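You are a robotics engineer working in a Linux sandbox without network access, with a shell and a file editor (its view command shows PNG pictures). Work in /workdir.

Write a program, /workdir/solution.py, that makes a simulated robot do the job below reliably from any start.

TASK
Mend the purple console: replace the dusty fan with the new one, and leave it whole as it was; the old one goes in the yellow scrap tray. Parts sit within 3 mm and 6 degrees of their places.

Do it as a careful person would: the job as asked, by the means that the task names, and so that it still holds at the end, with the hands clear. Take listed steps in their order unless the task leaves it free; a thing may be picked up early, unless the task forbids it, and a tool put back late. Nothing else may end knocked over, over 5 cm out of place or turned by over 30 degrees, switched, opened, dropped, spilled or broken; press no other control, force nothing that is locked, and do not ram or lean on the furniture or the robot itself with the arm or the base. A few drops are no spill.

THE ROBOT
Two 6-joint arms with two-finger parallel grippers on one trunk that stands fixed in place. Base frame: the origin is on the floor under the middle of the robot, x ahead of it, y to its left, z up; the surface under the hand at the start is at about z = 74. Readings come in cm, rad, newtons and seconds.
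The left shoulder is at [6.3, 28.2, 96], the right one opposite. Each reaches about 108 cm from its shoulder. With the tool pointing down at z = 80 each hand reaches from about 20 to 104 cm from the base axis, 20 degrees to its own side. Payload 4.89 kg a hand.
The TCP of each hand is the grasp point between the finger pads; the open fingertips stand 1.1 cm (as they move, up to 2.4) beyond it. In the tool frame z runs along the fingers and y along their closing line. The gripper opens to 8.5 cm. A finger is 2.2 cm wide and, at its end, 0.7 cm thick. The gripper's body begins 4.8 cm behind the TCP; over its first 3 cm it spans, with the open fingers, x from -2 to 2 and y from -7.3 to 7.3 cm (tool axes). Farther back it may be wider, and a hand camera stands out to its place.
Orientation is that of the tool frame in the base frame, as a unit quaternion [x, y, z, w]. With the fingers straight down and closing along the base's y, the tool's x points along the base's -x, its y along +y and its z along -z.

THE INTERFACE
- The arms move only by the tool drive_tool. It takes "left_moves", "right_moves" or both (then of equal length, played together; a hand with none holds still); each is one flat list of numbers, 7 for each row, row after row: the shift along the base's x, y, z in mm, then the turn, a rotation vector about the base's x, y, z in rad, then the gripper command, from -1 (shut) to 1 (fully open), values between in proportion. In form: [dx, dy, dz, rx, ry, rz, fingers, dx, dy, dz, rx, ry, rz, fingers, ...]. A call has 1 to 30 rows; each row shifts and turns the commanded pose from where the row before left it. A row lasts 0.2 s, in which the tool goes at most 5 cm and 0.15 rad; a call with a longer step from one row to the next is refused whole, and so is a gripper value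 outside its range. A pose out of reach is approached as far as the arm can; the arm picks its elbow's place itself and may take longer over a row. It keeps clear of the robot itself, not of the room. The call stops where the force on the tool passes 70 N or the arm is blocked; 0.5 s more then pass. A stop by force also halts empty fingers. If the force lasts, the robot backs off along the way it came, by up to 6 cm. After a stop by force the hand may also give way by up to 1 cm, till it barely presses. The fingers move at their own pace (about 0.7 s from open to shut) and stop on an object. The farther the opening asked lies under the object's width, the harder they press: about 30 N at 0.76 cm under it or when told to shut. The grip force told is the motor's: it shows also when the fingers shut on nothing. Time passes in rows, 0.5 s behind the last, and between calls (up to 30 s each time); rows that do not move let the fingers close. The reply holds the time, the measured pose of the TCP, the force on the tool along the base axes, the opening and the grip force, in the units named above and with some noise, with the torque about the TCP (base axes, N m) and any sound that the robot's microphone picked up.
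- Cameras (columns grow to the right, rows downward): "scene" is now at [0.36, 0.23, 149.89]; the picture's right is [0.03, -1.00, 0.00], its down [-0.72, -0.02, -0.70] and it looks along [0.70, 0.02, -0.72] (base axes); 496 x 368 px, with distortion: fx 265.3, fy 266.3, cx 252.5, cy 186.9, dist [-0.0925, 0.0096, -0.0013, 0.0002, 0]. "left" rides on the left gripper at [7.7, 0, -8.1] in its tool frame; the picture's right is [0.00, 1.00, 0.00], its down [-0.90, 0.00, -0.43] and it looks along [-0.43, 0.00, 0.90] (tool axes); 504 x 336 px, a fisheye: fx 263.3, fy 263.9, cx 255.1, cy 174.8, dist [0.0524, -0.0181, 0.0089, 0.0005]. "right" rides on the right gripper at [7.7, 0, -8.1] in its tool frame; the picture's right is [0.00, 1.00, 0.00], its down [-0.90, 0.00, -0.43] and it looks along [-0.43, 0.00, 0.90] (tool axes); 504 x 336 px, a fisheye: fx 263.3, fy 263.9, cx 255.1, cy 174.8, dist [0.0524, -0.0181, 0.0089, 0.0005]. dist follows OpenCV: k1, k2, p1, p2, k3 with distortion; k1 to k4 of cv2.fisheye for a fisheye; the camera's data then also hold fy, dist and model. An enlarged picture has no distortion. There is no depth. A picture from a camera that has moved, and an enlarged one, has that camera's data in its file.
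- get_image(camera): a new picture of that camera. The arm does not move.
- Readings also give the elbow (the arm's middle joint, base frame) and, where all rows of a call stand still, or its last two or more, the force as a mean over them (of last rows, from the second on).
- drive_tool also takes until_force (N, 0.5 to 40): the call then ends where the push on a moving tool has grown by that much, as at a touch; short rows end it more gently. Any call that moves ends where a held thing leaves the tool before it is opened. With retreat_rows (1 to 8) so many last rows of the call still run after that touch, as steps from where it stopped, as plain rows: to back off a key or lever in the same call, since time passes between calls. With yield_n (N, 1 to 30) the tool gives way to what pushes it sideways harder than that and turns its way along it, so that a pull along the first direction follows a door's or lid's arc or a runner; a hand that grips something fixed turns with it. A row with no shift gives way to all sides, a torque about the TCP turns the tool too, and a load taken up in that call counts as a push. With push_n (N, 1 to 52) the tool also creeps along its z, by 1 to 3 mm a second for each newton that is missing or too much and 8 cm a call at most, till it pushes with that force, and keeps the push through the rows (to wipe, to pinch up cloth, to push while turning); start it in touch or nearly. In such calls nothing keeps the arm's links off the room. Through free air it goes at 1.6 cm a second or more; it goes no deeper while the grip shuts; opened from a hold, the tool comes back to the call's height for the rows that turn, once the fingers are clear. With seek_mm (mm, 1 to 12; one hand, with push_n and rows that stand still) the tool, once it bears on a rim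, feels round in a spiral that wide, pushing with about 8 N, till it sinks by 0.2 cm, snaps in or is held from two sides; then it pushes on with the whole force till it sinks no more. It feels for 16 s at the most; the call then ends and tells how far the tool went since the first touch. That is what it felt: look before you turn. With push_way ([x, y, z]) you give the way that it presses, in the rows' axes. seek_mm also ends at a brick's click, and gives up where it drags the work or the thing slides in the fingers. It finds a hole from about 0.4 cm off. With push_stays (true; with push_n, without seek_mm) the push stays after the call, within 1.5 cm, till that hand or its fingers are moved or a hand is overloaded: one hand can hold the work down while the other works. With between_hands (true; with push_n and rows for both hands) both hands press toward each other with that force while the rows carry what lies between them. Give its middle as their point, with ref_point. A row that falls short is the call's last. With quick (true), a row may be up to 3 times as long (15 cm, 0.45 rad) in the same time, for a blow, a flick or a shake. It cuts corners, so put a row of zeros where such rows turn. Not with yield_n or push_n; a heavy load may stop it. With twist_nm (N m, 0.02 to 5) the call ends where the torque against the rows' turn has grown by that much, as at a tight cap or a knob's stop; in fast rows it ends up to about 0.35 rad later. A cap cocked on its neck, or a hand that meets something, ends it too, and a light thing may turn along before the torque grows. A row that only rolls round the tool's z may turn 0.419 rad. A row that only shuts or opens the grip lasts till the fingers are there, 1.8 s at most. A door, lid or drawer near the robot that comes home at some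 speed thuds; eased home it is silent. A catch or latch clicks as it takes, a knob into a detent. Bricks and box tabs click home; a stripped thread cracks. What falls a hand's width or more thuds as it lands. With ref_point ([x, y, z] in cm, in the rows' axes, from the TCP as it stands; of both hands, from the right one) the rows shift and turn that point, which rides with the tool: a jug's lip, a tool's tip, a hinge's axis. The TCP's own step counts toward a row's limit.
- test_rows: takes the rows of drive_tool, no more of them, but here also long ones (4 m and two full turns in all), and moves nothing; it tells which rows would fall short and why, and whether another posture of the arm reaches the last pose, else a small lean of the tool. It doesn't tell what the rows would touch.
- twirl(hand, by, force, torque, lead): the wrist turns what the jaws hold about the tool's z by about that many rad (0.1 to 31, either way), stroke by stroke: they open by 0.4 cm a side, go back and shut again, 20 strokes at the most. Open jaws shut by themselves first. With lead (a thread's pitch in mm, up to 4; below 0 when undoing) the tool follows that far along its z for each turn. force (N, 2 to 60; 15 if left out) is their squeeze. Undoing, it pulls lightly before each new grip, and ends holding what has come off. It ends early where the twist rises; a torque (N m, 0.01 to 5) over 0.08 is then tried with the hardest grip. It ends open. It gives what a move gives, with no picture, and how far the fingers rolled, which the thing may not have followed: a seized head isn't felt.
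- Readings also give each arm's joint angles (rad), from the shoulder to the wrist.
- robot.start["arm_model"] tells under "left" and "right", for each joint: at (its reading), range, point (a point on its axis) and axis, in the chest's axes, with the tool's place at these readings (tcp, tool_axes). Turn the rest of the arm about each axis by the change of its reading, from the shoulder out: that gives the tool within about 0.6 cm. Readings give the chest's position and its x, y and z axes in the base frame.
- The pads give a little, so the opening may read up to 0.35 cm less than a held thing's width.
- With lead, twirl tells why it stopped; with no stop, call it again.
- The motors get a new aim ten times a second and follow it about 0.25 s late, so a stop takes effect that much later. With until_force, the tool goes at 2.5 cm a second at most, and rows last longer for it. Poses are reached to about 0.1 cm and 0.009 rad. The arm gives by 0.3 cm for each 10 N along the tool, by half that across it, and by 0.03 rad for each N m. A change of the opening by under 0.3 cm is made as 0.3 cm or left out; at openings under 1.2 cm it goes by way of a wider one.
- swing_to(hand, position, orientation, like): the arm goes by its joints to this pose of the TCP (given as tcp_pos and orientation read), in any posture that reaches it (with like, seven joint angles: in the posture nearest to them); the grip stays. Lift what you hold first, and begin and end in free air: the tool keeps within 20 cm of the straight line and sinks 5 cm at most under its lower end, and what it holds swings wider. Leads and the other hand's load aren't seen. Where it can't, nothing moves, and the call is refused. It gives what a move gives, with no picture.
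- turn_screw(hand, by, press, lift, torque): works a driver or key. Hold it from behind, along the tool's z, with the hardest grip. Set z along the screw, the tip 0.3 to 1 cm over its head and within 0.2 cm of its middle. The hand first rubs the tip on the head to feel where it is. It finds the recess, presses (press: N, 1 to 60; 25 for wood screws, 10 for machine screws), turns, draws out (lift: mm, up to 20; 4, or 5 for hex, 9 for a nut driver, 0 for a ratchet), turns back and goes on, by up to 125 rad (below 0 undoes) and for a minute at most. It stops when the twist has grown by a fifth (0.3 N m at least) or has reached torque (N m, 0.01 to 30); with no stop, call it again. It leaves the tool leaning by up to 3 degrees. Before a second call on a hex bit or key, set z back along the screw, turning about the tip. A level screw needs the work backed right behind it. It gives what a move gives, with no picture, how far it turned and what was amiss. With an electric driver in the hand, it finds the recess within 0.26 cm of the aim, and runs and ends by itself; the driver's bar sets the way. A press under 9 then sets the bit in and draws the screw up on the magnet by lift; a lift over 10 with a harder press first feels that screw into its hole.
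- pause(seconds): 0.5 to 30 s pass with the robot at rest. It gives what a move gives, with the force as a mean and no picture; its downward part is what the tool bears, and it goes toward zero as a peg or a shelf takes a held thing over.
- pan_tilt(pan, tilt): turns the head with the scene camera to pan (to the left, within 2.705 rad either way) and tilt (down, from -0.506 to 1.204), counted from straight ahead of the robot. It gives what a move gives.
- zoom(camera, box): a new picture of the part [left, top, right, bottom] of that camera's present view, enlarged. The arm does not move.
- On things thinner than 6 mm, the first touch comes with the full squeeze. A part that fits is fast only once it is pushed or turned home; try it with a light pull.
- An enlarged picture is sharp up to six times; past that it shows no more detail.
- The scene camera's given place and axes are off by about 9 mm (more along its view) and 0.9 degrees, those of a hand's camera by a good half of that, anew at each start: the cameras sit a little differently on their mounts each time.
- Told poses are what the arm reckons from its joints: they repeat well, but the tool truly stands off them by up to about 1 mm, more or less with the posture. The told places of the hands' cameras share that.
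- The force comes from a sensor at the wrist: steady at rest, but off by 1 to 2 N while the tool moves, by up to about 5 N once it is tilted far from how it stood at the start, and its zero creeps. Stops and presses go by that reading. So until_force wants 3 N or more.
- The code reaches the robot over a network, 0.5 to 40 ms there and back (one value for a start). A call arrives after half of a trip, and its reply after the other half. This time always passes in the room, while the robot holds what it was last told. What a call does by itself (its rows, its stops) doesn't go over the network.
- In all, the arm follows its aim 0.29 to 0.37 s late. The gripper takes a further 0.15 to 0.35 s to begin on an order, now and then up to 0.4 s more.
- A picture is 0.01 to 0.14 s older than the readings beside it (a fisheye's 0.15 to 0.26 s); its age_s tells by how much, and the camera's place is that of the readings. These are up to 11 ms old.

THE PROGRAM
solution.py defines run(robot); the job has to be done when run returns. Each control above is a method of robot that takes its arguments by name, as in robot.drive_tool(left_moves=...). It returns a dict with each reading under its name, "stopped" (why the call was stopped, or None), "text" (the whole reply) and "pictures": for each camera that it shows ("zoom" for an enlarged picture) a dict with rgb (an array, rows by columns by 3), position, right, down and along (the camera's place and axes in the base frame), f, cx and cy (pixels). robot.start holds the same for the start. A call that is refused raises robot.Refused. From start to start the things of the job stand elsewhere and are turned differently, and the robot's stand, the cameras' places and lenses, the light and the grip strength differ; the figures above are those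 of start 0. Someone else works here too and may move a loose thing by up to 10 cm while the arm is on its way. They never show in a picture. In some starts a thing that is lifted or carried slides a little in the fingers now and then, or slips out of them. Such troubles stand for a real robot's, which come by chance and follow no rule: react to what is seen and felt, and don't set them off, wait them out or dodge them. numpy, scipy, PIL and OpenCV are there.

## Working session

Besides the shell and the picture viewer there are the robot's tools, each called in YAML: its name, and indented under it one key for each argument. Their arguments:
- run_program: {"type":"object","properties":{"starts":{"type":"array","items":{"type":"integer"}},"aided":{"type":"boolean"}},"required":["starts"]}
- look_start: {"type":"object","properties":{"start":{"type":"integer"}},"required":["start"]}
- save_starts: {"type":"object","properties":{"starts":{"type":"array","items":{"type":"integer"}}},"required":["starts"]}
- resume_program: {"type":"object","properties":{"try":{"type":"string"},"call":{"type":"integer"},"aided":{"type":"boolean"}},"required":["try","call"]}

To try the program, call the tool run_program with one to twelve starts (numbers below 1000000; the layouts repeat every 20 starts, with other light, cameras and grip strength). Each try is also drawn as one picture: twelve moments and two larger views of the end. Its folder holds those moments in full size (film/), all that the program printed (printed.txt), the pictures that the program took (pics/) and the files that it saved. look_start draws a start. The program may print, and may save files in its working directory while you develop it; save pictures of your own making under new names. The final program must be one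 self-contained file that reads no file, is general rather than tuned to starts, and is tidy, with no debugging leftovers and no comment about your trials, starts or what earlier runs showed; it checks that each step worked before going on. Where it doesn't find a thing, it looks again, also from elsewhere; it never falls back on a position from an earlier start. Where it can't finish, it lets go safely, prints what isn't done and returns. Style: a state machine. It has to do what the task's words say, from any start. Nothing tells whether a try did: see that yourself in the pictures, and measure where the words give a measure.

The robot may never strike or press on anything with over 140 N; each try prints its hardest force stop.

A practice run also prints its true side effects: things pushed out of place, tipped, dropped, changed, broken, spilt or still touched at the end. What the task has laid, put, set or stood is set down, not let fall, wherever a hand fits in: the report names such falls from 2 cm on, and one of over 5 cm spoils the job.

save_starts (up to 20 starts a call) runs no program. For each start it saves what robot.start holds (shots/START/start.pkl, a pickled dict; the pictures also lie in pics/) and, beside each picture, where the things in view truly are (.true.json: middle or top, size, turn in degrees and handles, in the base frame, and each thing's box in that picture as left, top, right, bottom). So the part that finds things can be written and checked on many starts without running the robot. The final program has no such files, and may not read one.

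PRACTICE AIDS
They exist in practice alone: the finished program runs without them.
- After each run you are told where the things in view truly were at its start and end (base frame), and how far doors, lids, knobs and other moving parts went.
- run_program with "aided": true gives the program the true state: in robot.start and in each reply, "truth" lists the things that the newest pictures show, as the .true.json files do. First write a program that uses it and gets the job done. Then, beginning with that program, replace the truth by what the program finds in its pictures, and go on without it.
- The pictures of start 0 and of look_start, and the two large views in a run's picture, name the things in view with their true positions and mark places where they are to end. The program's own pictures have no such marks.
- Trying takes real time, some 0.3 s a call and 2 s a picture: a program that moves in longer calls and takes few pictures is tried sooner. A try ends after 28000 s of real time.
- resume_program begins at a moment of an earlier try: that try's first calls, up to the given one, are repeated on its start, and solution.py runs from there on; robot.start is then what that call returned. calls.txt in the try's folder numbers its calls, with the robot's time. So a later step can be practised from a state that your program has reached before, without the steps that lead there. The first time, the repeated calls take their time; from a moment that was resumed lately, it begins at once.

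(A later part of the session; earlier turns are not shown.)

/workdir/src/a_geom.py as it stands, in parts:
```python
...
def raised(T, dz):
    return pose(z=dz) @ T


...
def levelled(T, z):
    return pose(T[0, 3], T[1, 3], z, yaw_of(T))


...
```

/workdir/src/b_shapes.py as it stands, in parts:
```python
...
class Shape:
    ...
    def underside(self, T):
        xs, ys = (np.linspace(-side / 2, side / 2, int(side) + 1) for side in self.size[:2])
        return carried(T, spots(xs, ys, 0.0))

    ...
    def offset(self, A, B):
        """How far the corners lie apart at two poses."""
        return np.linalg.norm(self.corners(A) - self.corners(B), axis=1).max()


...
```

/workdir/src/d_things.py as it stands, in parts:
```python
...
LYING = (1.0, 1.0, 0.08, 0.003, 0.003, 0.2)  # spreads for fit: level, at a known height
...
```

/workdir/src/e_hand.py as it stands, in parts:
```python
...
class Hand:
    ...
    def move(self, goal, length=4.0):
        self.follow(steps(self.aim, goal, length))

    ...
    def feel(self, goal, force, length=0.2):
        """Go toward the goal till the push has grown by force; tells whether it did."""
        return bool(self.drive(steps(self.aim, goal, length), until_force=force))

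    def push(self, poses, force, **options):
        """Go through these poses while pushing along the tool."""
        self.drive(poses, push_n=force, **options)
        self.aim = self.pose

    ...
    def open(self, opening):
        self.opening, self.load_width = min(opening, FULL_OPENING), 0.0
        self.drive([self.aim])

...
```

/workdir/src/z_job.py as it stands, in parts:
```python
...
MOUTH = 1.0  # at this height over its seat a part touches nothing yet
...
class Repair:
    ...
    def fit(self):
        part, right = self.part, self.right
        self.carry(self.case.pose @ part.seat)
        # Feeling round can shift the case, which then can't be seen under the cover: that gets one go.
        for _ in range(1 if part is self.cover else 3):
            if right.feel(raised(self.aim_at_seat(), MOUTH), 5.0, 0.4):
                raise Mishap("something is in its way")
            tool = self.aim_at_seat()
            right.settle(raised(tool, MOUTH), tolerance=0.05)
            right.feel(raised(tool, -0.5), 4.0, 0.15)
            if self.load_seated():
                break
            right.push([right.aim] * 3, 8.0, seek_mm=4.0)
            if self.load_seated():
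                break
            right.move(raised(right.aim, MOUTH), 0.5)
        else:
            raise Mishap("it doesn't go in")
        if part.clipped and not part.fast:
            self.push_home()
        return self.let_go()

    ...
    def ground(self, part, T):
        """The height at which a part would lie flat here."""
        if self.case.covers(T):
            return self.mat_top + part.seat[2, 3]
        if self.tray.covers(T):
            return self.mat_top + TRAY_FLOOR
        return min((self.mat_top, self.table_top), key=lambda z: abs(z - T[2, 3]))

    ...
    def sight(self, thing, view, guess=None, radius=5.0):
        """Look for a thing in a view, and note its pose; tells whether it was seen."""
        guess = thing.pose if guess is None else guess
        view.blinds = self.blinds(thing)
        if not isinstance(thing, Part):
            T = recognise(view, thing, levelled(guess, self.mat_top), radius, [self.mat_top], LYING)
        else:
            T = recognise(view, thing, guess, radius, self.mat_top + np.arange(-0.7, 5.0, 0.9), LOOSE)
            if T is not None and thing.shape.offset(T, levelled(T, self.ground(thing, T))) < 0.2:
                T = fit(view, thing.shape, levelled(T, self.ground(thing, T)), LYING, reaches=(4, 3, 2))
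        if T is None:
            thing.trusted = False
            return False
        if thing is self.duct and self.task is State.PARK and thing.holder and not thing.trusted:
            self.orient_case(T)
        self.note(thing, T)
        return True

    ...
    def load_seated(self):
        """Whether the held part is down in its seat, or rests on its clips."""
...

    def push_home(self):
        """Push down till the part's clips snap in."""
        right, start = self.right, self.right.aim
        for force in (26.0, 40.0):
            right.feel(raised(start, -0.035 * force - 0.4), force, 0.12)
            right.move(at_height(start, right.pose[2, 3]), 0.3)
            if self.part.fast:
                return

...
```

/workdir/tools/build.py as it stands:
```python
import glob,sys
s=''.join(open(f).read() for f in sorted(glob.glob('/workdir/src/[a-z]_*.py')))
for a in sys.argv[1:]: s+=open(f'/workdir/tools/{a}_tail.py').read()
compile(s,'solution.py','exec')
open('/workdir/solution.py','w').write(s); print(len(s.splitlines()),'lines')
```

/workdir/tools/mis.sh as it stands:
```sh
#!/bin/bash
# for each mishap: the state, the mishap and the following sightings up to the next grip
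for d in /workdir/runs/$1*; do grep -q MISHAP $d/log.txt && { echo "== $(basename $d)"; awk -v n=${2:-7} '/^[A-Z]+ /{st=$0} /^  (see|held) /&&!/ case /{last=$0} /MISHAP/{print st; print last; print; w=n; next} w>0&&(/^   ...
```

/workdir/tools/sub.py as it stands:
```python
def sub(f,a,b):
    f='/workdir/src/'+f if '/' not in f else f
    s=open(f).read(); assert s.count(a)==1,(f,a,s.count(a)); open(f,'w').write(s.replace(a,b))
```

```bash
cd /workdir && cat > /tmp/x.py <<'EOF'
import sys; sys.path.insert(0,'/workdir/tools')
from sub import sub
sub('z_job.py','''            if T is not None and thing.shape.offset(T, levelled(T, self.ground(thing, T))) < 0.2:
                T = fit(view, thing.shape, levelled(T, self.ground(thing, T)), LYING, reaches=(4, 3, 2))
        if T is None:
''','''            if T is not None and thing.shape.offset(T, levelled(T, self.ground(thing, T))) < 0.2:
                T = fit(view, thing.shape, levelled(T, self.ground(thing, T)), LYING, reaches=(4, 3, 2))
        if T is None or thing.shape.underside(T)[:, 2].min() < self.table_top - 0.8:
''')
sub('z_job.py','''            right.feel(raised(tool, -0.5), 4.0, 0.15)
            if self.load_seated():
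                break
            right.push([right.aim] * 3, 8.0, seek_mm=4.0)
            if self.load_seated():
                break
            right.move(raised(right.aim, MOUTH), 0.5)
''','''            if self.insert(tool):
                break
            right.move(raised(right.aim, MOUTH), 0.5)
''')
sub('z_job.py','''    def push_home(self):
''','''    def insert(self, tool):
        """Lower the held part into its seat: lightly, then firmly, then feeling round. Tells whether it is in."""
        right = self.right
        for force in (4.0, 7.0):
            right.feel(raised(tool, -0.125 * force), force, 0.15)
            if self.load_seated():
                return True
        right.push([right.aim] * 3, 8.0, seek_mm=4.0)
        return self.load_seated()

    def push_home(self):
''')
EOF
python3 /tmp/x.py && python3 tools/build.py debug && grep -h -B6 -A3 "seek_mm" runs/02[67]*/log.txt | cut -c1-230 | head -90
```

```text
1581 lines
   #177 237.3 r3  (64.27 -8.45 80.43 y0.0 t0.3,-0.1) F [0.3, 0.4, 0.2] g 1.6  
   #178 238.6 r3  (64.27 -8.54 80.55 y0.5 t-0.1,-0.1) F [-0.2, 0.6, 0.0] g 1.6  
   #179 240.5 r11 {'until_force': 4.0} (64.26 -8.50 79.96 y0.5 t-0.0,-0.0) F [0.3, 0.6, -0.2] g 1.6 TOUCH 
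   #180 241.6 r2  (64.24 -8.50 79.97 y0.6 t-0.0,-0.5) F [0.1, 0.7, 0.2] g 1.6  
  held p41 fan bracket (64.25 -8.51 77.53 y0.4 t-0.2,-0.3) slid (0.01 -0.01 -0.01 y-0.1 t-0.0,-0.1) a=0.93 0.91/0.97/0.94 TRUE 64.4 -8.5 77.5 y0 t1
  see p41 case (64.28 -12.09 74.62 y0.1 t-0.0,0.1) a=0.84 0.95/0.89/0.82/0.86/0.79 0.1s TRUE 64.4 -12.0 74.7 y0 t0
   #182 259.3 r3 {'push_n': 8.0, 'seek_mm': 4.0} (64.41 -8.10 79.61 y1.1 t0.5,-0.7) F [-5.1, 3.9, 10.3] g 1.6  ['the right tool went since the first touch: [0.14, 0.38, -0.01]']
   #183 260.4 r2  (64.42 -8.11 79.61 y1.1 t0.5,-0.7) F [-4.2, 3.8, 9.0] g 1.6  
  held p42 fan bracket (64.42 -8.10 77.14 y1.1 t0.2,-0.7) slid (-0.02 -0.00 -0.03 y0.1 t-0.0,-0.2) a=0.91 0.96/0.89/0.94 TRUE 64.6 -8.1 77.2 y1 t1
  see p42 case (64.60 -11.76 74.57 y-0.1 t0.0,0.1) a=0.77 0.94/0.74/0.77/0.76/0.72 0.1s TRUE 64.7 -11.6 74.7 y1 t0
--
   #188 253.6 r3  (69.48 1.56 80.58 y-0.3 t-0.1,-0.8) F [0.3, -0.7, -0.2] g 1.6  
   #189 254.9 r3  (69.56 1.56 80.69 y0.2 t-0.1,-0.8) F [0.2, -0.1, -0.1] g 1.6  
   #190 256.9 r11 {'until_force': 4.0} (69.55 1.59 80.14 y0.2 t-0.1,-0.7) F [0.0, -0.5, 0.4] g 1.6 TOUCH 
   #191 258.0 r2  (69.55 1.58 80.16 y0.2 t-0.1,-0.8) F [0.1, -0.7, 0.0] g 1.6  
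  held p45 fan bracket (69.67 1.46 77.64 y0.2 t-0.2,-0.2) slid (0.03 -0.04 0.03 y-0.0 t-0.0,-0.0) a=0.93 0.92/0.96/0.95 TRUE 69.7 1.5 77.6 y0 t0
  see p45 case (69.63 -2.18 74.72 y-0.1 t-0.0,0.0) a=0.85 0.96/0.89/0.82/0.89/0.80 0.1s TRUE 69.6 -2.1 74.7 y0 t0
   #193 264.9 r3 {'push_n': 8.0, 'seek_mm': 4.0} (69.46 1.42 79.77 y-0.2 t0.5,-0.9) F [-0.1, -0.4, 0.9] g 1.6 stopped in row 3 (right hand): it sank and bears again, or is held from two sides; the commanded pose is now the measure
   #194 266.0 r2  (69.48 1.46 79.78 y-0.2 t0.5,-0.9) F [-0.1, -0.2, 0.8] g 1.6  
  held p46 fan bracket (69.60 1.40 77.27 y-0.2 t0.4,-1.6) slid (-0.01 0.03 0.01 y0.1 t0.0,-1.3) a=0.91 0.96/0.88/0.95 TRUE 69.6 1.4 77.1 y0 t2
  see p46 case (69.60 -2.24 74.71 y-0.2 t-0.0,0.0) a=0.84 0.96/0.88/0.81/0.89/0.81 0.1s TRUE 69.6 -2.2 74.7 y0 t0
--
   #152 201.1 r3  (69.62 -10.29 79.30 y-90.2 t0.1,0.1) F [0.3, 0.2, -0.5] g 5.6  
   #153 202.3 r3  (69.59 -10.38 79.29 y-90.6 t0.1,0.1) F [0.3, 0.4, -0.3] g 5.6  
   #154 204.1 r10 {'until_force': 4.0} (69.67 -10.37 78.66 y-90.6 t0.1,0.1) F [-0.8, -0.1, 0.9] g 5.6 TOUCH 
   #155 205.1 r2  (69.67 -10.37 78.66 y-90.6 t0.1,0.1) F [-0.3, 0.0, 0.5] g 5.6  
  held p34 new fan (69.70 -8.19 75.72 y-0.3 t0.2,-0.1) slid (0.03 0.02 0.04 y0.1 t0.2,0.0) a=0.77 0.72/0.70/0.99/0.92/0.88 TRUE 69.7 -8.4 75.6 y-1 t0
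  see p34 case (69.64 -11.81 74.73 y0.0 t-0.1,-0.0) a=0.95 0.98/0.99/0.99/0.99/0.62/0.96 0.1s TRUE 69.7 -12.0 74.7 y0 t0
   #157 211.9 r3 {'push_n': 8.0, 'seek_mm': 4.0} (69.55 -10.63 78.33 y-88.5 t0.1,0.2) F [-0.9, -4.3, 1.4] g 5.6 stopped in row 3 (right hand): it sank and bears again, or is held from two sides; the commanded pose is now the measu
   #158 212.9 r2  (69.55 -10.62 78.33 y-88.5 t0.1,0.1) F [-1.6, -4.1, 2.3] g 5.6  
  held p35 new fan (69.50 -8.41 75.38 y1.7 t0.3,-0.1) slid (0.00 0.04 -0.01 y-0.1 t0.2,0.0) a=0.78 0.78/0.71/0.99/0.91/0.87 TRUE 69.6 -8.7 75.3 y1 t0
  see p35 case (69.52 -12.08 74.73 y0.6 t-0.1,-0.0) a=0.95 0.98/0.99/0.99/0.98/0.58/0.96 0.1s TRUE 69.6 -12.3 74.7 y0 t0
--
   #183 240.9 r3  (69.56 -8.60 80.68 y0.3 t0.1,0.3) F [0.1, -0.1, -0.3] g 1.59  
   #184 242.2 r3  (69.56 -8.60 80.68 y0.9 t-0.0,-0.2) F [0.2, 0.1, 0.0] g 1.59  
   #185 244.0 r11 {'until_force': 4.0} (69.51 -8.59 80.13 y0.9 t-0.0,-0.2) F [0.3, 0.0, -0.3] g 1.59 TOUCH 
   #186 245.0 r2  (69.51 -8.58 80.12 y0.9 t-0.0,-0.2) F [0.3, 0.1, -0.3] g 1.59  
  held p42 fan bracket (69.51 -8.51 77.61 y0.8 t-0.1,-0.1) slid (0.04 -0.03 0.01 y-0.0 t-0.0,0.0) a=0.95 0.95/0.98/0.95 TRUE 69.6 -8.7 77.5 y1 t0
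  see p42 case (69.55 -12.09 74.73 y0.6 t-0.0,0.0) a=0.88 0.96/0.94/0.84/0.91/0.91 0.1s TRUE 69.6 -12.3 74.7 y0 t0
   #188 251.7 r3 {'push_n': 8.0, 'seek_mm': 4.0} (69.28 -8.75 79.81 y0.3 t0.2,-0.8) F [0.7, 0.6, 0.9] g 1.59 stopped in row 3 (right hand): it sank and bears again, or is held from two sides; the commanded pose is now the measured
   #189 252.7 r2  (69.28 -8.75 79.81 y0.3 t0.2,-0.8) F [0.9, 0.3, 0.8] g 1.59  
  held p43 fan bracket (69.27 -8.67 77.32 y0.3 t0.1,-0.8) slid (-0.03 -0.00 0.02 y0.1 t-0.0,-0.1) a=0.93 0.98/0.92/0.95 TRUE 69.4 -8.9 77.2 y0 t1
  see p43 case (69.37 -12.27 74.74 y0.4 t-0.0,0.0) a=0.87 0.96/0.94/0.82/0.93/0.90 0.1s TRUE 69.4 -12.5 74.7 y0 t0
--
   #179 244.5 r3  (69.75 -3.40 80.58 y-0.3 t-0.6,-0.8) F [-0.8, -1.1, -0.4] g 1.6  
   #180 245.8 r3  (69.76 -3.39 80.67 y-0.3 t0.0,-0.5) F [-0.9, -0.9, -0.4] g 1.6  
   #181 247.8 r11 {'until_force': 4.0} (69.77 -3.42 80.12 y-0.3 t-0.1,-0.3) F [-0.6, -0.6, 0.7] g 1.6 TOUCH 
   #182 248.9 r2  (69.77 -3.41 80.12 y-0.3 t-0.1,-0.3) F [-0.6, -0.8, 0.3] g 1.6  
  held p41 fan bracket (69.71 -3.48 77.63 y-0.3 t0.2,0.3) slid (0.04 0.01 0.00 y0.0 t0.0,-0.0) a=0.95 0.95/0.96/0.95 TRUE 69.7 -3.4 77.6 y0 t0
  see p41 case (69.69 -7.11 74.70 y-0.1 t-0.0,0.0) a=0.83 0.95/0.89/0.83/0.87/0.66 0.1s TRUE 69.6 -7.1 74.7 y0 t0
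   #184 255.1 r3 {'push_n': 8.0, 'seek_mm': 4.0} (69.67 -3.57 79.76 y-0.3 t0.3,-0.6) F [-1.6, -3.2, 1.3] g 1.6 stopped in row 3 (right hand): it sank and bears again, or is held from two sides; the commanded pose is now the measur
   #185 256.2 r2  (69.66 -3.56 79.76 y-0.3 t0.3,-0.7) F [-2.3, -3.8, 1.1] g 1.6  
  held p42 fan bracket (69.65 -3.58 77.25 y-0.3 t0.7,-0.1) slid (0.04 0.03 -0.02 y0.0 t0.0,-0.0) a=0.95 0.97/0.95/0.94 TRUE 69.6 -3.6 77.2 y0 t1
  see p42 case (69.65 -7.23 74.69 y-0.3 t0.0,0.0) a=0.84 0.95/0.91/0.80/0.91/0.77 0.1s TRUE 69.6 -7.2 74.7 y0 t0
--
   #175 234.9 r3  (69.54 1.64 80.59 y-0.3 t0.2,-0.6) F [0.0, -0.3, -1.0] g 1.6  
   #176 236.2 r3  (69.61 1.60 80.50 y-0.3 t0.2,-0.6) F [-0.1, 0.3, -0.4] g 1.6  
   #177 237.9 r10 {'until_force': 4.0} (69.59 1.61 80.07 y0.2 t0.2,-0.6) F [-0.9, 0.0, 0.3] g 1.6 TOUCH 
   #178 239.0 r2  (69.61 1.61 80.09 y0.2 t0.2,-0.6) F [-1.0, -0.1, 0.4] g 1.6  
  held p41 fan bracket (69.61 1.75 77.67 y0.4 t-0.1,0.2) slid (0.01 0.00 -0.00 y0.1 t0.0,0.0) a=0.94 0.93/0.98/0.94 TRUE 69.7 1.6 77.6 y0 t0
  see p41 case (69.56 -1.85 74.72 y0.1 t-0.0,0.1) a=0.86 0.96/0.93/0.83/0.89/0.84 0.1s TRUE 69.6 -2.0 74.7 y0 t0
   #180 245.9 r3 {'push_n': 8.0, 'seek_mm': 4.0} (69.57 1.54 79.69 y-0.1 t0.8,-0.8) F [-0.4, -0.7, 1.0] g 1.6 stopped in row 3 (right hand): it sank and bears again, or is held from two sides; the commanded pose is now the measure
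   #181 247.0 r2  (69.59 1.57 79.69 y-0.1 t0.8,-0.8) F [-0.7, -0.1, 1.0] g 1.6  
  held p42 fan bracket (69.62 1.74 77.30 y0.0 t0.5,0.2) slid (0.02 0.01 0.03 y0.0 t0.0,0.2) a=0.95 0.98/0.94/0.94 TRUE 69.7 1.6 77.2 y0 t1
  see p42 case (69.65 -1.87 74.72 y0.0 t0.0,0.1) a=0.86 0.96/0.93/0.82/0.92/0.87 0.1s TRUE 69.6 -2.0 74.7 y0 t0
--
   #144 195.9 r3  (69.61 4.59 79.14 y89.8 t0.1,0.4) F [-0.5, -0.2, -0.4] g 5.6  
   #145 197.1 r3  (69.74 4.47 79.22 y90.2 t0.7,0.1) F [0.1, 0.0, -0.7] g 5.6  
   #146 199.2 r11 {'until_force': 4.0} (69.74 4.48 78.53 y90.2 t0.2,0.1) F [-0.5, 0.4, 0.3] g 5.6 TOUCH 
   #147 200.2 r2  (69.74 4.47 78.53 y90.2 t0.2,0.1) F [-0.4, 0.5, 0.0] g 5.6  
  held p34 new fan (69.73 6.40 75.60 y0.2 t0.5,-0.1) slid (0.04 0.01 -0.01 y0.1 t0.3,-0.1) a=0.83 0.99/0.92/0.97/0.98/0.74 TRUE 69.7 6.5 75.6 y0 t0
  see p34 case (69.67 2.80 74.68 y-0.1 t0.0,-0.0) a=0.76 0.88/0.99/0.63/0.99/0.95/0.95 0.1s TRUE 69.6 2.9 74.7 y0 t0
   #149 206.5 r3 {'push_n': 8.0, 'seek_mm': 4.0} (69.51 4.35 78.20 y90.5 t0.1,-0.4) F [-0.7, -0.7, 0.9] g 5.6 stopped in row 3 (right hand): it sank and bears again, or is held from two sides; the commanded pose is now the measure
   #150 207.5 r2  (69.52 4.38 78.20 y90.5 t0.1,-0.4) F [-2.5, -2.0, 0.9] g 5.6  
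  held p35 new fan (69.53 6.30 75.29 y0.5 t0.8,-0.2) slid (0.02 -0.03 0.01 y-0.0 t-0.1,0.1) a=0.82 0.99/0.91/0.96/0.97/0.73 TRUE 69.5 6.4 75.3 y0 t1
  see p35 case (69.51 2.62 74.68 y0.4 t-0.0,0.0) a=0.74 0.87/0.99/0.60/0.99/0.95/0.96 0.1s TRUE 69.5 2.8 74.7 y0 t0
--
  see p41 case (69.55 2.64 74.67 y0.4 t-0.0,0.1) a=0.86 0.97/0.93/0.82/0.92/0.89 0.1s TRUE 69.5 2.8 74.7 y0 t0
   #175 236.0 r3  (69.49 6.31 80.61 y0.8 t-0.2,-0.6) F [-0.4, -0.1, -0.1] g 1.6  
   #176 237.7 r11 {'until_force': 4.0} (69.46 6.32 80.06 y0.8 t-0.2,-0.6) F [-0.7, -0.6, 1.1] g 1.6 TOUCH 
   #177 238.8 r2  (69.46 6.32 80.06 y0.8 t-0.2,-0.6) F [-0.5, -0.1, 0.0] g 1.6  
  held p42 fan bracket (69.52 6.25 77.57 y0.8 t-0.1,0.2) slid (0.02 -0.00 -0.04 y0.0 t-0.0,-0.0) a=0.95 0.95/0.98/0.95 TRUE 69.5 6.4 77.6 y1 t0
  see p42 case (69.54 2.64 74.65 y0.4 t-0.0,0.1) a=0.86 0.96/0.92/0.81/0.90/0.91 0.1s TRUE 69.5 2.8 74.7 y0 t0
   #179 246.0 r3 {'push_n': 8.0, 'seek_mm': 4.0} (69.36 6.19 79.72 y0.2 t0.3,-0.5) F [-0.2, -0.2, 0.8] g 1.6 stopped in row 3 (right hand): it sank and bears again, or is held from two sides; the commanded pose is now the measured
   #180 247.1 r2  (69.38 6.19 79.72 y0.2 t0.3,-0.6) F [-0.7, -0.6, 0.5] g 1.6  
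  held p43 fan bracket (69.45 6.16 77.24 y0.3 t0.4,-1.1) slid (0.01 0.02 0.01 y0.1 t0.0,-1.3) a=0.92 0.97/0.89/0.95 TRUE 69.4 6.3 77.1 y0 t2
  see p43 case (69.46 2.56 74.65 y0.4 t-0.0,0.1) a=0.87 0.96/0.92/0.82/0.94/0.91 0.1s TRUE 69.4 2.7 74.7 y0 t0
--
   #153 202.6 r3  (74.41 -10.51 79.30 y90.8 t0.2,0.5) F [-0.2, 0.5, -0.2] g 5.6  
   #154 203.8 r3  (74.47 -10.54 79.19 y90.3 t-0.4,0.1) F [-0.5, -0.1, -0.3] g 5.6  
```

run_program:
  starts: [100,101,102,103,104,105,106,107,108,109,110,111]
  aided: true

```text
start 100: the program ran to its end; ended at 346 s after 254 calls; force stops 0; side effects: none; picture: runs/028_start100/film.png
truly, at the start (base frame, cm): new fan middle [67.5, -14.5, 75.6], turned -90.0 degrees; console cover middle [69.5, 3.0, 78.5], turned -90.0 degrees; scrap top [69.5, 21.2, 75.1], turned -90.0 degrees; console case middle [69.5, 3.0, 76.6], turned -90.0 degrees; work tray middle [69.5, 3.0, 74.3], turned -90.0 degrees; yellow scrap tray middle [69.5, 21.2, 76.0], turned -90.0 degrees; console leaflet middle [95.4, 1.8, 87.3], turned -88.0 degrees
truly, at the end (base frame, cm): new fan middle [69.7, 6.5, 76.2], turned -90.0 degrees; console cover middle [69.7, 2.9, 78.5], turned -90.0 degrees; dusty fan middle [69.5, 21.4, 76.0], turned -90.0 degrees; scrap top [69.5, 21.2, 75.1], turned -90.0 degrees; console case middle [69.7, 2.9, 76.6], turned -90.0 degrees; work tray middle [69.5, 3.0, 74.3], turned -90.0 degrees; yellow scrap tray middle [69.5, 21.2, 76.0], turned -90.0 degrees; console leaflet middle [95.4, 1.8, 87.3], turned -88.0 degrees
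park, air duct: it is not between the fingers
The new fan is in, the console is closed, and the dusty fan lies in the scrap tray.
t 346.1 calls 254 pics 58

start 101: the program ran to its end; ended at 345 s after 257 calls; force stops 0; side effects: none; picture: runs/028_start101/film.png
truly, at the start (base frame, cm): new fan middle [61.7, -25.7, 75.6], turned 87.0 degrees; console cover middle [69.5, -7.0, 78.5], turned -90.0 degrees; scrap top [69.5, 11.2, 75.1], turned -90.0 degrees; yellow scrap tray middle [69.5, 11.2, 76.0], turned -90.0 degrees; console case middle [69.5, -7.0, 76.6], turned -90.0 degrees; work tray middle [69.5, -7.0, 74.3], turned -90.0 degrees
truly, at the end (base frame, cm): new fan middle [69.7, -3.5, 76.2], turned -90.0 degrees; console cover middle [69.7, -7.0, 78.5], turned -90.0 degrees; dusty fan middle [69.5, 11.3, 76.0], turned -90.0 degrees; scrap top [69.5, 11.2, 75.1], turned -90.0 degrees; console case middle [69.7, -7.0, 76.6], turned -90.0 degrees; work tray middle [69.5, -7.0, 74.3], turned -90.0 degrees; yellow scrap tray middle [69.5, 11.2, 76.0], turned -90.0 degrees; console leaflet middle [96.4, -1.8, 87.3], turned -91.0 degrees
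The new fan is in, the console is closed, and the dusty fan lies in the scrap tray.
t 344.9 calls 257 pics 60

start 102: the program ran to its end; ended at 346 s after 253 calls; force stops 0; side effects: none; picture: runs/028_start102/film.png
truly, at the start (base frame, cm): new fan middle [72.0, -16.0, 75.6], turned 93.0 degrees; console cover middle [74.5, 3.0, 78.5], turned -90.0 degrees; scrap top [74.5, 21.2, 75.1], turned -90.0 degrees; console case middle [74.5, 3.0, 76.6], turned -90.0 degrees; yellow scrap tray middle [74.5, 21.2, 76.0], turned -90.0 degrees; work tray middle [74.5, 3.0, 74.3], turned -90.0 degrees; console leaflet middle [100.6, 1.5, 87.3], turned -92.0 degrees
truly, at the end (base frame, cm): new fan middle [74.3, 5.9, 76.2], turned -91.0 degrees; console cover middle [74.3, 2.3, 78.5], turned -90.0 degrees; dusty fan middle [74.4, 21.3, 76.0], turned -91.0 degrees; scrap top [74.5, 21.2, 75.1], turned -90.0 degrees; console case middle [74.3, 2.3, 76.6], turned -90.0 degrees; work tray middle [74.5, 3.0, 74.3], turned -90.0 degrees; yellow scrap tray middle [74.5, 21.2, 76.0], turned -90.0 degrees; console leaflet middle [100.6, 1.5, 87.3], turned -92.0 degrees
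The new fan is in, the console is closed, and the dusty fan lies in the scrap tray.
t 345.5 calls 253 pics 60

start 103: the program ran to its end; ended at 391 s after 260 calls; force stops 0; side effects: none; picture: runs/028_start103/film.png
truly, at the start (base frame, cm): new fan middle [67.5, -19.5, 75.6], turned -90.0 degrees; console cover middle [69.5, -2.0, 78.5], turned -90.0 degrees; scrap top [69.5, 16.2, 75.1], turned -90.0 degrees; yellow scrap tray middle [69.5, 16.2, 76.0], turned -90.0 degrees; console case middle [69.5, -2.0, 76.6], turned -90.0 degrees; work tray middle [69.5, -2.0, 74.3], turned -90.0 degrees
truly, at the end (base frame, cm): new fan middle [69.4, 1.6, 76.2], turned -90.0 degrees; console cover middle [69.4, -2.0, 78.5], turned -90.0 degrees; dusty fan middle [69.4, 16.3, 76.0], turned -90.0 degrees; scrap top [69.5, 16.2, 75.1], turned -90.0 degrees; console case middle [69.4, -2.0, 76.6], turned -90.0 degrees; work tray middle [69.5, -2.0, 74.3], turned -90.0 degrees; yellow scrap tray middle [69.5, 16.2, 76.0], turned -90.0 degrees; console leaflet middle [94.8, -1.7, 87.3], turned -93.0 degrees
inspect, air duct: it isn't under the hand
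The new fan is in, the console is closed, and the dusty fan lies in the scrap tray.
t 391.4 calls 260 pics 61

start 104: the program ran to its end; ended at 373 s after 278 calls; force stops 0; side effects: none; picture: runs/028_start104/film.png
truly, at the start (base frame, cm): new fan middle [68.6, -21.7, 75.6], turned -137.0 degrees; console cover middle [74.5, -2.0, 78.5], turned -90.0 degrees; scrap top [74.5, 16.2, 75.1], turned -90.0 degrees; yellow scrap tray middle [74.5, 16.2, 76.0], turned -90.0 degrees; console case middle [74.5, -2.0, 76.6], turned -90.0 degrees; work tray middle [74.5, -2.0, 74.3], turned -90.0 degrees
truly, at the end (base frame, cm): new fan middle [74.7, 1.5, 76.2], turned -90.0 degrees; console cover middle [74.7, -2.1, 78.5], turned -90.0 degrees; dusty fan middle [74.5, 16.3, 76.0], turned -90.0 degrees; scrap top [74.5, 16.2, 75.1], turned -90.0 degrees; console case middle [74.7, -2.1, 76.6], turned -90.0 degrees; work tray middle [74.5, -2.0, 74.3], turned -90.0 degrees; yellow scrap tray middle [74.5, 16.2, 76.0], turned -90.0 degrees; console leaflet middle [101.4, -2.2, 87.3], turned -88.0 degrees
fit, air duct: it is not between the fingers
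fit, cover: it is not between the fingers
The new fan is in, the console is closed, and the dusty fan lies in the scrap tray.
t 372.7 calls 278 pics 63

start 105: the program ran to its end; ended at 331 s after 248 calls; force stops 0; side effects: none; picture: runs/028_start105/film.png
truly, at the start (base frame, cm): new fan middle [59.0, -11.3, 75.6], turned 121.0 degrees; console cover middle [64.5, 3.0, 78.5], turned -90.0 degrees; scrap top [64.5, 21.2, 75.1], turned -90.0 degrees; console case middle [64.5, 3.0, 76.6], turned -90.0 degrees; work tray middle [64.5, 3.0, 74.3], turned -90.0 degrees; yellow scrap tray middle [64.5, 21.2, 76.0], turned -90.0 degrees; console leaflet middle [89.0, 8.3, 87.3], turned -93.0 degrees
truly, at the end (base frame, cm): new fan middle [64.7, 6.6, 76.2], turned -90.0 degrees; console cover middle [64.7, 3.0, 78.5], turned -90.0 degrees; dusty fan middle [64.5, 21.3, 76.0], turned -90.0 degrees; scrap top [64.5, 21.2, 75.1], turned -90.0 degrees; console case middle [64.7, 3.0, 76.6], turned -90.0 degrees; work tray middle [64.5, 3.0, 74.3], turned -90.0 degrees; yellow scrap tray middle [64.5, 21.2, 76.0], turned -90.0 degrees; console leaflet middle [89.0, 8.3, 87.3], turned -93.0 degrees
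The new fan is in, the console is closed, and the dusty fan lies in the scrap tray.
t 330.9 calls 248 pics 58

start 106: the program ran to its end; ended at 312 s after 242 calls; force stops 0; side effects: none; picture: runs/028_start106/film.png
truly, at the start (base frame, cm): new fan middle [62.8, -16.0, 75.6], turned 91.0 degrees; console cover middle [69.5, 3.0, 78.5], turned -90.0 degrees; scrap top [69.5, 21.2, 75.1], turned -90.0 degrees; yellow scrap tray middle [69.5, 21.2, 76.0], turned -90.0 degrees; console case middle [69.5, 3.0, 76.6], turned -90.0 degrees; work tray middle [69.5, 3.0, 74.3], turned -90.0 degrees
truly, at the end (base frame, cm): new fan middle [69.5, 6.5, 76.2], turned -90.0 degrees; console cover middle [69.5, 2.9, 78.5], turned -90.0 degrees; dusty fan middle [69.5, 21.2, 76.0], turned -90.0 degrees; scrap top [69.5, 21.2, 75.1], turned -90.0 degrees; console case middle [69.5, 2.9, 76.6], turned -90.0 degrees; work tray middle [69.5, 3.0, 74.3], turned -90.0 degrees; console leaflet middle [93.8, 0.1, 87.3], turned -89.0 degrees; yellow scrap tray middle [69.5, 21.2, 76.0], turned -90.0 degrees
The new fan is in, the console is closed, and the dusty fan lies in the scrap tray.
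t 312.1 calls 242 pics 57

start 107: the program ran to its end; ended at 337 s after 250 calls; force stops 0; side effects: none; picture: runs/028_start107/film.png
truly, at the start (base frame, cm): new fan middle [73.5, -19.0, 75.6], turned 160.0 degrees; console cover middle [79.5, -2.0, 78.5], turned -90.0 degrees; scrap top [79.5, 16.2, 75.1], turned -90.0 degrees; yellow scrap tray middle [79.5, 16.2, 76.0], turned -90.0 degrees; console case middle [79.5, -2.0, 76.6], turned -90.0 degrees; work tray middle [79.5, -2.0, 74.3], turned -90.0 degrees
truly, at the end (base frame, cm): new fan middle [79.6, 1.6, 76.2], turned -89.0 degrees; console cover middle [79.6, -2.0, 78.5], turned -90.0 degrees; dusty fan middle [79.4, 16.2, 76.0], turned -91.0 degrees; scrap top [79.5, 16.2, 75.1], turned -90.0 degrees; console case middle [79.6, -2.0, 76.6], turned -90.0 degrees; work tray middle [79.5, -2.0, 74.3], turned -90.0 degrees; console leaflet middle [103.7, 0.2, 87.3], turned -92.0 degrees; yellow scrap tray middle [79.5, 16.2, 76.0], turned -90.0 degrees
The new fan is in, the console is closed, and the dusty fan lies in the scrap tray.
t 336.9 calls 250 pics 57

start 108: the program ran to its end; ended at 337 s after 253 calls; force stops 0; side effects: none; picture: runs/028_start108/film.png
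truly, at the start (base frame, cm): new fan middle [60.2, -31.8, 75.6], turned -11.0 degrees; console cover middle [64.5, -12.0, 78.5], turned -90.0 degrees; scrap top [64.5, 6.2, 75.1], turned -90.0 degrees; yellow scrap tray middle [64.5, 6.2, 76.0], turned -90.0 degrees; console case middle [64.5, -12.0, 76.6], turned -90.0 degrees; work tray middle [64.5, -12.0, 74.3], turned -90.0 degrees
truly, at the end (base frame, cm): new fan middle [64.7, -8.4, 76.2], turned -90.0 degrees; console cover middle [64.7, -12.0, 78.5], turned -90.0 degrees; dusty fan middle [64.5, 6.3, 76.0], turned -90.0 degrees; scrap top [64.5, 6.2, 75.1], turned -90.0 degrees; console case middle [64.7, -12.0, 76.6], turned -90.0 degrees; work tray middle [64.5, -12.0, 74.3], turned -90.0 degrees; yellow scrap tray middle [64.5, 6.2, 76.0], turned -90.0 degrees; console leaflet middle [90.9, -16.6, 87.3], turned -89.0 degrees
The new fan is in, the console is closed, and the dusty fan lies in the scrap tray.
t 337.1 calls 253 pics 59

start 109: the program ran to its end; ended at 311 s after 244 calls; force stops 0; side effects: none; picture: runs/028_start109/film.png
truly, at the start (base frame, cm): new fan middle [65.3, -20.6, 75.6], turned -99.0 degrees; console cover middle [69.5, -2.0, 78.5], turned -90.0 degrees; scrap top [69.5, 16.2, 75.1], turned -90.0 degrees; yellow scrap tray middle [69.5, 16.2, 76.0], turned -90.0 degrees; console case middle [69.5, -2.0, 76.6], turned -90.0 degrees; work tray middle [69.5, -2.0, 74.3], turned -90.0 degrees
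truly, at the end (base frame, cm): new fan middle [69.6, 1.5, 76.2], turned -90.0 degrees; console cover middle [69.6, -2.1, 78.5], turned -90.0 degrees; dusty fan middle [69.6, 16.3, 76.0], turned -90.0 degrees; scrap top [69.5, 16.2, 75.1], turned -90.0 degrees; console case middle [69.6, -2.1, 76.6], turned -90.0 degrees; work tray middle [69.5, -2.0, 74.3], turned -90.0 degrees; yellow scrap tray middle [69.5, 16.2, 76.0], turned -90.0 degrees; console leaflet middle [96.1, -1.1, 87.3], turned -89.0 degrees
The new fan is in, the console is closed, and the dusty fan lies in the scrap tray.
t 311.1 calls 244 pics 57

start 110: the program ran to its end; ended at 331 s after 249 calls; force stops 0; side effects: none; picture: runs/028_start110/film.png
truly, at the start (base frame, cm): new fan middle [72.7, -25.6, 75.6], turned -17.0 degrees; console cover middle [79.5, -7.0, 78.5], turned -90.0 degrees; scrap top [79.5, 11.2, 75.1], turned -90.0 degrees; yellow scrap tray middle [79.5, 11.2, 76.0], turned -90.0 degrees
truly, at the end (base frame, cm): new fan middle [79.8, -3.5, 76.2], turned -90.0 degrees; console cover middle [79.7, -7.0, 78.5], turned -90.0 degrees; dusty fan middle [79.5, 11.3, 76.0], turned -90.0 degrees; scrap top [79.5, 11.2, 75.1], turned -90.0 degrees; console case middle [79.7, -7.0, 76.6], turned -90.0 degrees; work tray middle [79.5, -7.0, 74.3], turned -90.0 degrees; console leaflet middle [104.4, -11.6, 87.3], turned -88.0 degrees; yellow scrap tray middle [79.5, 11.2, 76.0], turned -90.0 degrees
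The new fan is in, the console is closed, and the dusty fan lies in the scrap tray.
t 331.0 calls 249 pics 58

start 111: the program ran to its end; ended at 314 s after 247 calls; force stops 0; side effects: none; picture: runs/028_start111/film.png
truly, at the start (base frame, cm): new fan middle [60.6, -31.4, 75.6], turned 72.0 degrees; console cover middle [69.5, -12.0, 78.5], turned -90.0 degrees; scrap top [69.5, 6.2, 75.1], turned -90.0 degrees; yellow scrap tray middle [69.5, 6.2, 76.0], turned -90.0 degrees; console case middle [69.5, -12.0, 76.6], turned -90.0 degrees; work tray middle [69.5, -12.0, 74.3], turned -90.0 degrees
truly, at the end (base frame, cm): new fan middle [69.7, -8.4, 76.2], turned -90.0 degrees; console cover middle [69.7, -12.0, 78.5], turned -90.0 degrees; dusty fan middle [69.5, 6.3, 76.0], turned -90.0 degrees; scrap top [69.5, 6.2, 75.1], turned -90.0 degrees; console case middle [69.7, -12.0, 76.6], turned -90.0 degrees; work tray middle [69.5, -12.0, 74.3], turned -90.0 degrees; yellow scrap tray middle [69.5, 6.2, 76.0], turned -90.0 degrees; console leaflet middle [96.1, -6.6, 87.3], turned -88.0 degrees
The new fan is in, the console is closed, and the dusty fan lies in the scrap tray.
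t 314.0 calls 247 pics 58
```

```bash
cd /workdir; grep -c "seek_mm" runs/028*/log.txt; grep -c "'until_force': 7.0" runs/028*/log.txt; grep -h -B7 -A3 "seek_mm" runs/028*/log.txt | cut -c1-200 | head -70; tools/mis.sh 028
```

```text
runs/028_start100/log.txt:0
runs/028_start101/log.txt:0
runs/028_start102/log.txt:1
runs/028_start103/log.txt:0
runs/028_start104/log.txt:0
runs/028_start105/log.txt:0
runs/028_start106/log.txt:0
runs/028_start107/log.txt:0
runs/028_start108/log.txt:0
runs/028_start109/log.txt:0
runs/028_start110/log.txt:0
runs/028_start111/log.txt:0
runs/028_start100/log.txt:1
runs/028_start101/log.txt:1
runs/028_start102/log.txt:2
runs/028_start103/log.txt:0
runs/028_start104/log.txt:0
runs/028_start105/log.txt:1
runs/028_start106/log.txt:0
runs/028_start107/log.txt:0
runs/028_start108/log.txt:2
runs/028_start109/log.txt:0
runs/028_start110/log.txt:1
runs/028_start111/log.txt:1
   #149 202.3 r2  (74.66 4.73 78.49 y-90.0 t-0.1,-1.9) F [1.0, -0.4, 1.1] g 5.6  
  held p34 new fan (74.65 6.60 75.46 y-0.1 t-1.9,-0.2) slid (0.05 0.02 0.03 y0.1 t-1.7,0.1) a=0.75 0.75/0.67/0.99/0.90/0.82 TRUE 74.7 6.6 75.3 y0 t2
  see p34 case (74.61 2.95 74.72 y-0.1 t-0.0,0.1) a=0.96 0.91/0.99/0.98/0.97/0.95/0.92 0.1s TRUE 74.6 3.0 74.7 y0 t0
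   #151 204.0 r7 {'until_force': 7.0} (74.67 4.73 78.48 y-89.8 t-0.1,-1.9) F [0.2, -0.4, 2.3] g 5.6 TOUCH 
   #152 205.1 r2  (74.66 4.73 78.48 y-89.8 t-0.2,-1.8) F [0.7, -0.2, 0.7] g 5.6  
  held p35 new fan (74.65 6.60 75.46 y0.4 t-1.9,-0.1) slid (0.01 -0.00 0.01 y0.3 t-0.2,0.0) a=0.72 0.74/0.62/0.99/0.92/0.80 TRUE 74.7 6.6 75.3 y0 t2
  see p35 case (74.61 2.94 74.72 y-0.1 t-0.0,0.0) a=0.96 0.90/0.99/0.98/0.97/0.91/0.93 0.1s TRUE 74.6 3.0 74.7 y0 t0
   #154 220.1 r3 {'push_n': 8.0, 'seek_mm': 4.0} (74.20 3.92 78.29 y-91.0 t-0.2,-0.4) F [5.7, -2.4, 9.0] g 5.6  ['the right tool went since the first touch: [-0.47, -0.83, -0.13]']
   #155 221.1 r2  (74.20 3.94 78.29 y-91.0 t-0.2,-0.4) F [5.8, -1.9, 8.8] g 5.6  
  held p36 new fan (74.22 5.88 75.36 y-0.6 t0.1,0.0) slid (-0.01 -0.01 0.04 y0.1 t0.7,-0.0) a=0.73 0.77/0.64/0.98/0.89/0.80 TRUE 74.2 5.8 75.3 y-1 t0
  see p36 case (74.25 2.22 74.73 y0.3 t-0.1,0.0) a=0.94 0.94/0.99/0.97/0.97/0.63/0.92 0.1s TRUE 74.3 2.2 74.7 y0 t0
== 028_start100
PARK air duct step 1 #72 t=99.3
  held p15 air duct (69.75 2.84 78.90 y0.0 t0.1,-0.0) slid (0.01 -0.00 0.02 y0.3 t-0.1,0.1) a=0.89 TRUE 69.7 2.9 78.8 y0 t0
!! MISHAP it is not between the fingers
  see p16 air duct (51.46 9.42 74.03 y-0.1 t-0.1,0.4) a=0.87 7.6s TRUE 51.4 9.5 74.0 y0 t0
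  see p17 air duct (51.46 9.41 74.00 y-0.1 t0.0,-0.1) a=0.89 0.2s TRUE 51.4 9.5 74.0 y0 t0
  see p18 fan bracket (69.68 6.49 77.25 y0.2 t0.3,0.7) a=0.94 0.1s TRUE 69.7 6.5 77.1 y0 t0
  see p19 fan bracket (69.72 6.56 77.14 y0.2 t0.2,0.1) a=0.97 0.1s TRUE 69.7 6.5 77.1 y0 t0
GRIP fan bracket step 2 #89 t=129.8
== 028_start103
INSPECT air duct step 6 #194 t=264.3
  see p44 air duct None  16.4s TRUE 51.4 20.8 74.0 y0 t0
!! MISHAP it isn't under the hand
  see p45 air duct None  16.5s TRUE 51.4 20.8 74.0 y0 t0
  see p46 air duct (51.30 20.83 73.94 y0.2 t0.1,0.2) a=0.93 4.9s TRUE 51.4 20.8 74.0 y0 t0
  see p47 air duct (51.32 20.83 74.01 y0.1 t0.0,0.1) a=0.92 0.2s TRUE 51.4 20.8 74.0 y0 t0
  see p48 air duct (51.32 20.85 74.04 y0.1 t-0.1,0.0) a=0.87 0.2s TRUE 51.4 20.8 74.0 y0 t0
GRIP air duct step 6 #205 t=315.0
== 028_start104
FIT air duct step 6 #198 t=265.0
  held p45 air duct (56.82 10.92 75.05 y-0.1 t-0.0,-0.1) slid (-0.09 0.00 0.02 y-0.0 t-0.1,-0.0) a=0.85 TRUE 56.9 10.9 75.0 y0 t0
!! MISHAP it is not between the fingers
  see p46 air duct (63.16 -1.77 74.73 y-3.6 t0.0,-0.1) a=0.91 3.5s TRUE 63.2 -1.7 74.7 y-4 t0
  see p47 air duct (63.16 -1.75 74.73 y-3.6 t0.0,-0.2) a=0.92 0.2s TRUE 63.2 -1.7 74.7 y-4 t0
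GRIP air duct step 6 #209 t=282.3
FIT cover step 7 #242 t=322.1
  held p55 cover (53.51 -20.89 75.01 y0.0 t0.0,-0.1) slid (-0.07 -0.03 0.02 y0.0 t0.0,0.0) a=0.94 TRUE 53.5 -20.9 75.0 y0 t0
!! MISHAP it is not between the fingers
  see p56 cover (53.43 -13.53 74.00 y-0.5 t0.2,-0.1) a=0.95 2.9s TRUE 53.5 -13.5 74.0 y-1 t0
  see p57 cover (53.44 -13.52 74.01 y-0.5 t0.2,-0.1) a=0.95 0.2s TRUE 53.5 -13.5 74.0 y-1 t0
GRIP cover step 7 #253 t=337.6
```

```bash
cd /workdir && ls; ls runs | head -20; ls runs/001*/pics | head -20; ls view | head -40
```

```text
pics
runs
shots
solution.py
src
start0
tools
view
002_start0
003_start0
004_start0
005_start0
006_start0
007_start0
008_start0
009_start0
010_start0
011_start0
012_start0
013_start0
014_start0
015_start0
016_start0
017_start0
017_start10
017_start17
017_start5
018_start0
a.png
b.png
m.pngls: cannot access 'runs/001*/pics': No such file or directory
```

View /workdir/runs/028_start104/film.png

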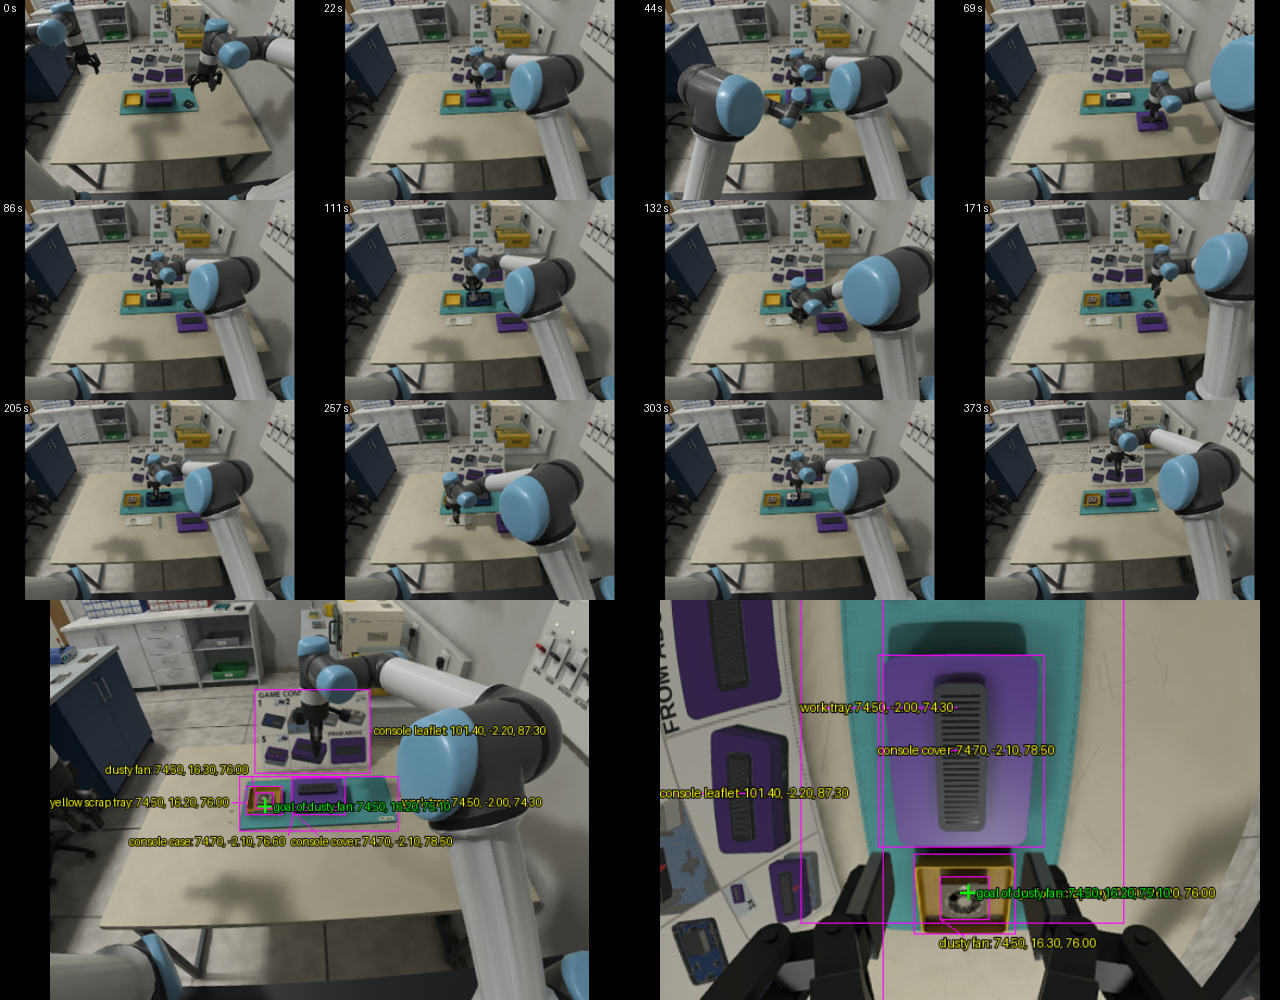

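```bash
cd /workdir; ls pics | head; ls runs/002_start0/pics | head
```

```text
000_left.json
000_left.png
000_right.json
000_right.png
000_scene.json
000_scene.png
001_zoom.json
001_zoom.png
002_zoom.json
002_zoom.png
```

```bash
cd /workdir && python3 - <<'EOF'
from PIL import Image
import glob
fs=sorted(glob.glob('runs/002_start0/pics/*zoom.png'))
print(fs)
ims=[Image.open(f).convert('RGB') for f in fs[:4]]
W=sum(i.width for i in ims); H=max(i.height for i in ims)
m=Image.new('RGB',(W,H)); x=0
for i in ims: m.paste(i,(x,0)); x+=i.width
m.save('view/leaf.png'); print(m.size)
EOF
```

```text
['runs/002_start0/pics/001_zoom.png', 'runs/002_start0/pics/002_zoom.png', 'runs/002_start0/pics/003_zoom.png', 'runs/002_start0/pics/004_zoom.png', 'runs/002_start0/pics/005_zoom.png', 'runs/002_start0/pics/006_zoom.png', 'runs/002_start0/pics/007_zoom.png', 'runs/002_start0/pics/008_zoom.png']
(1984, 369)
```

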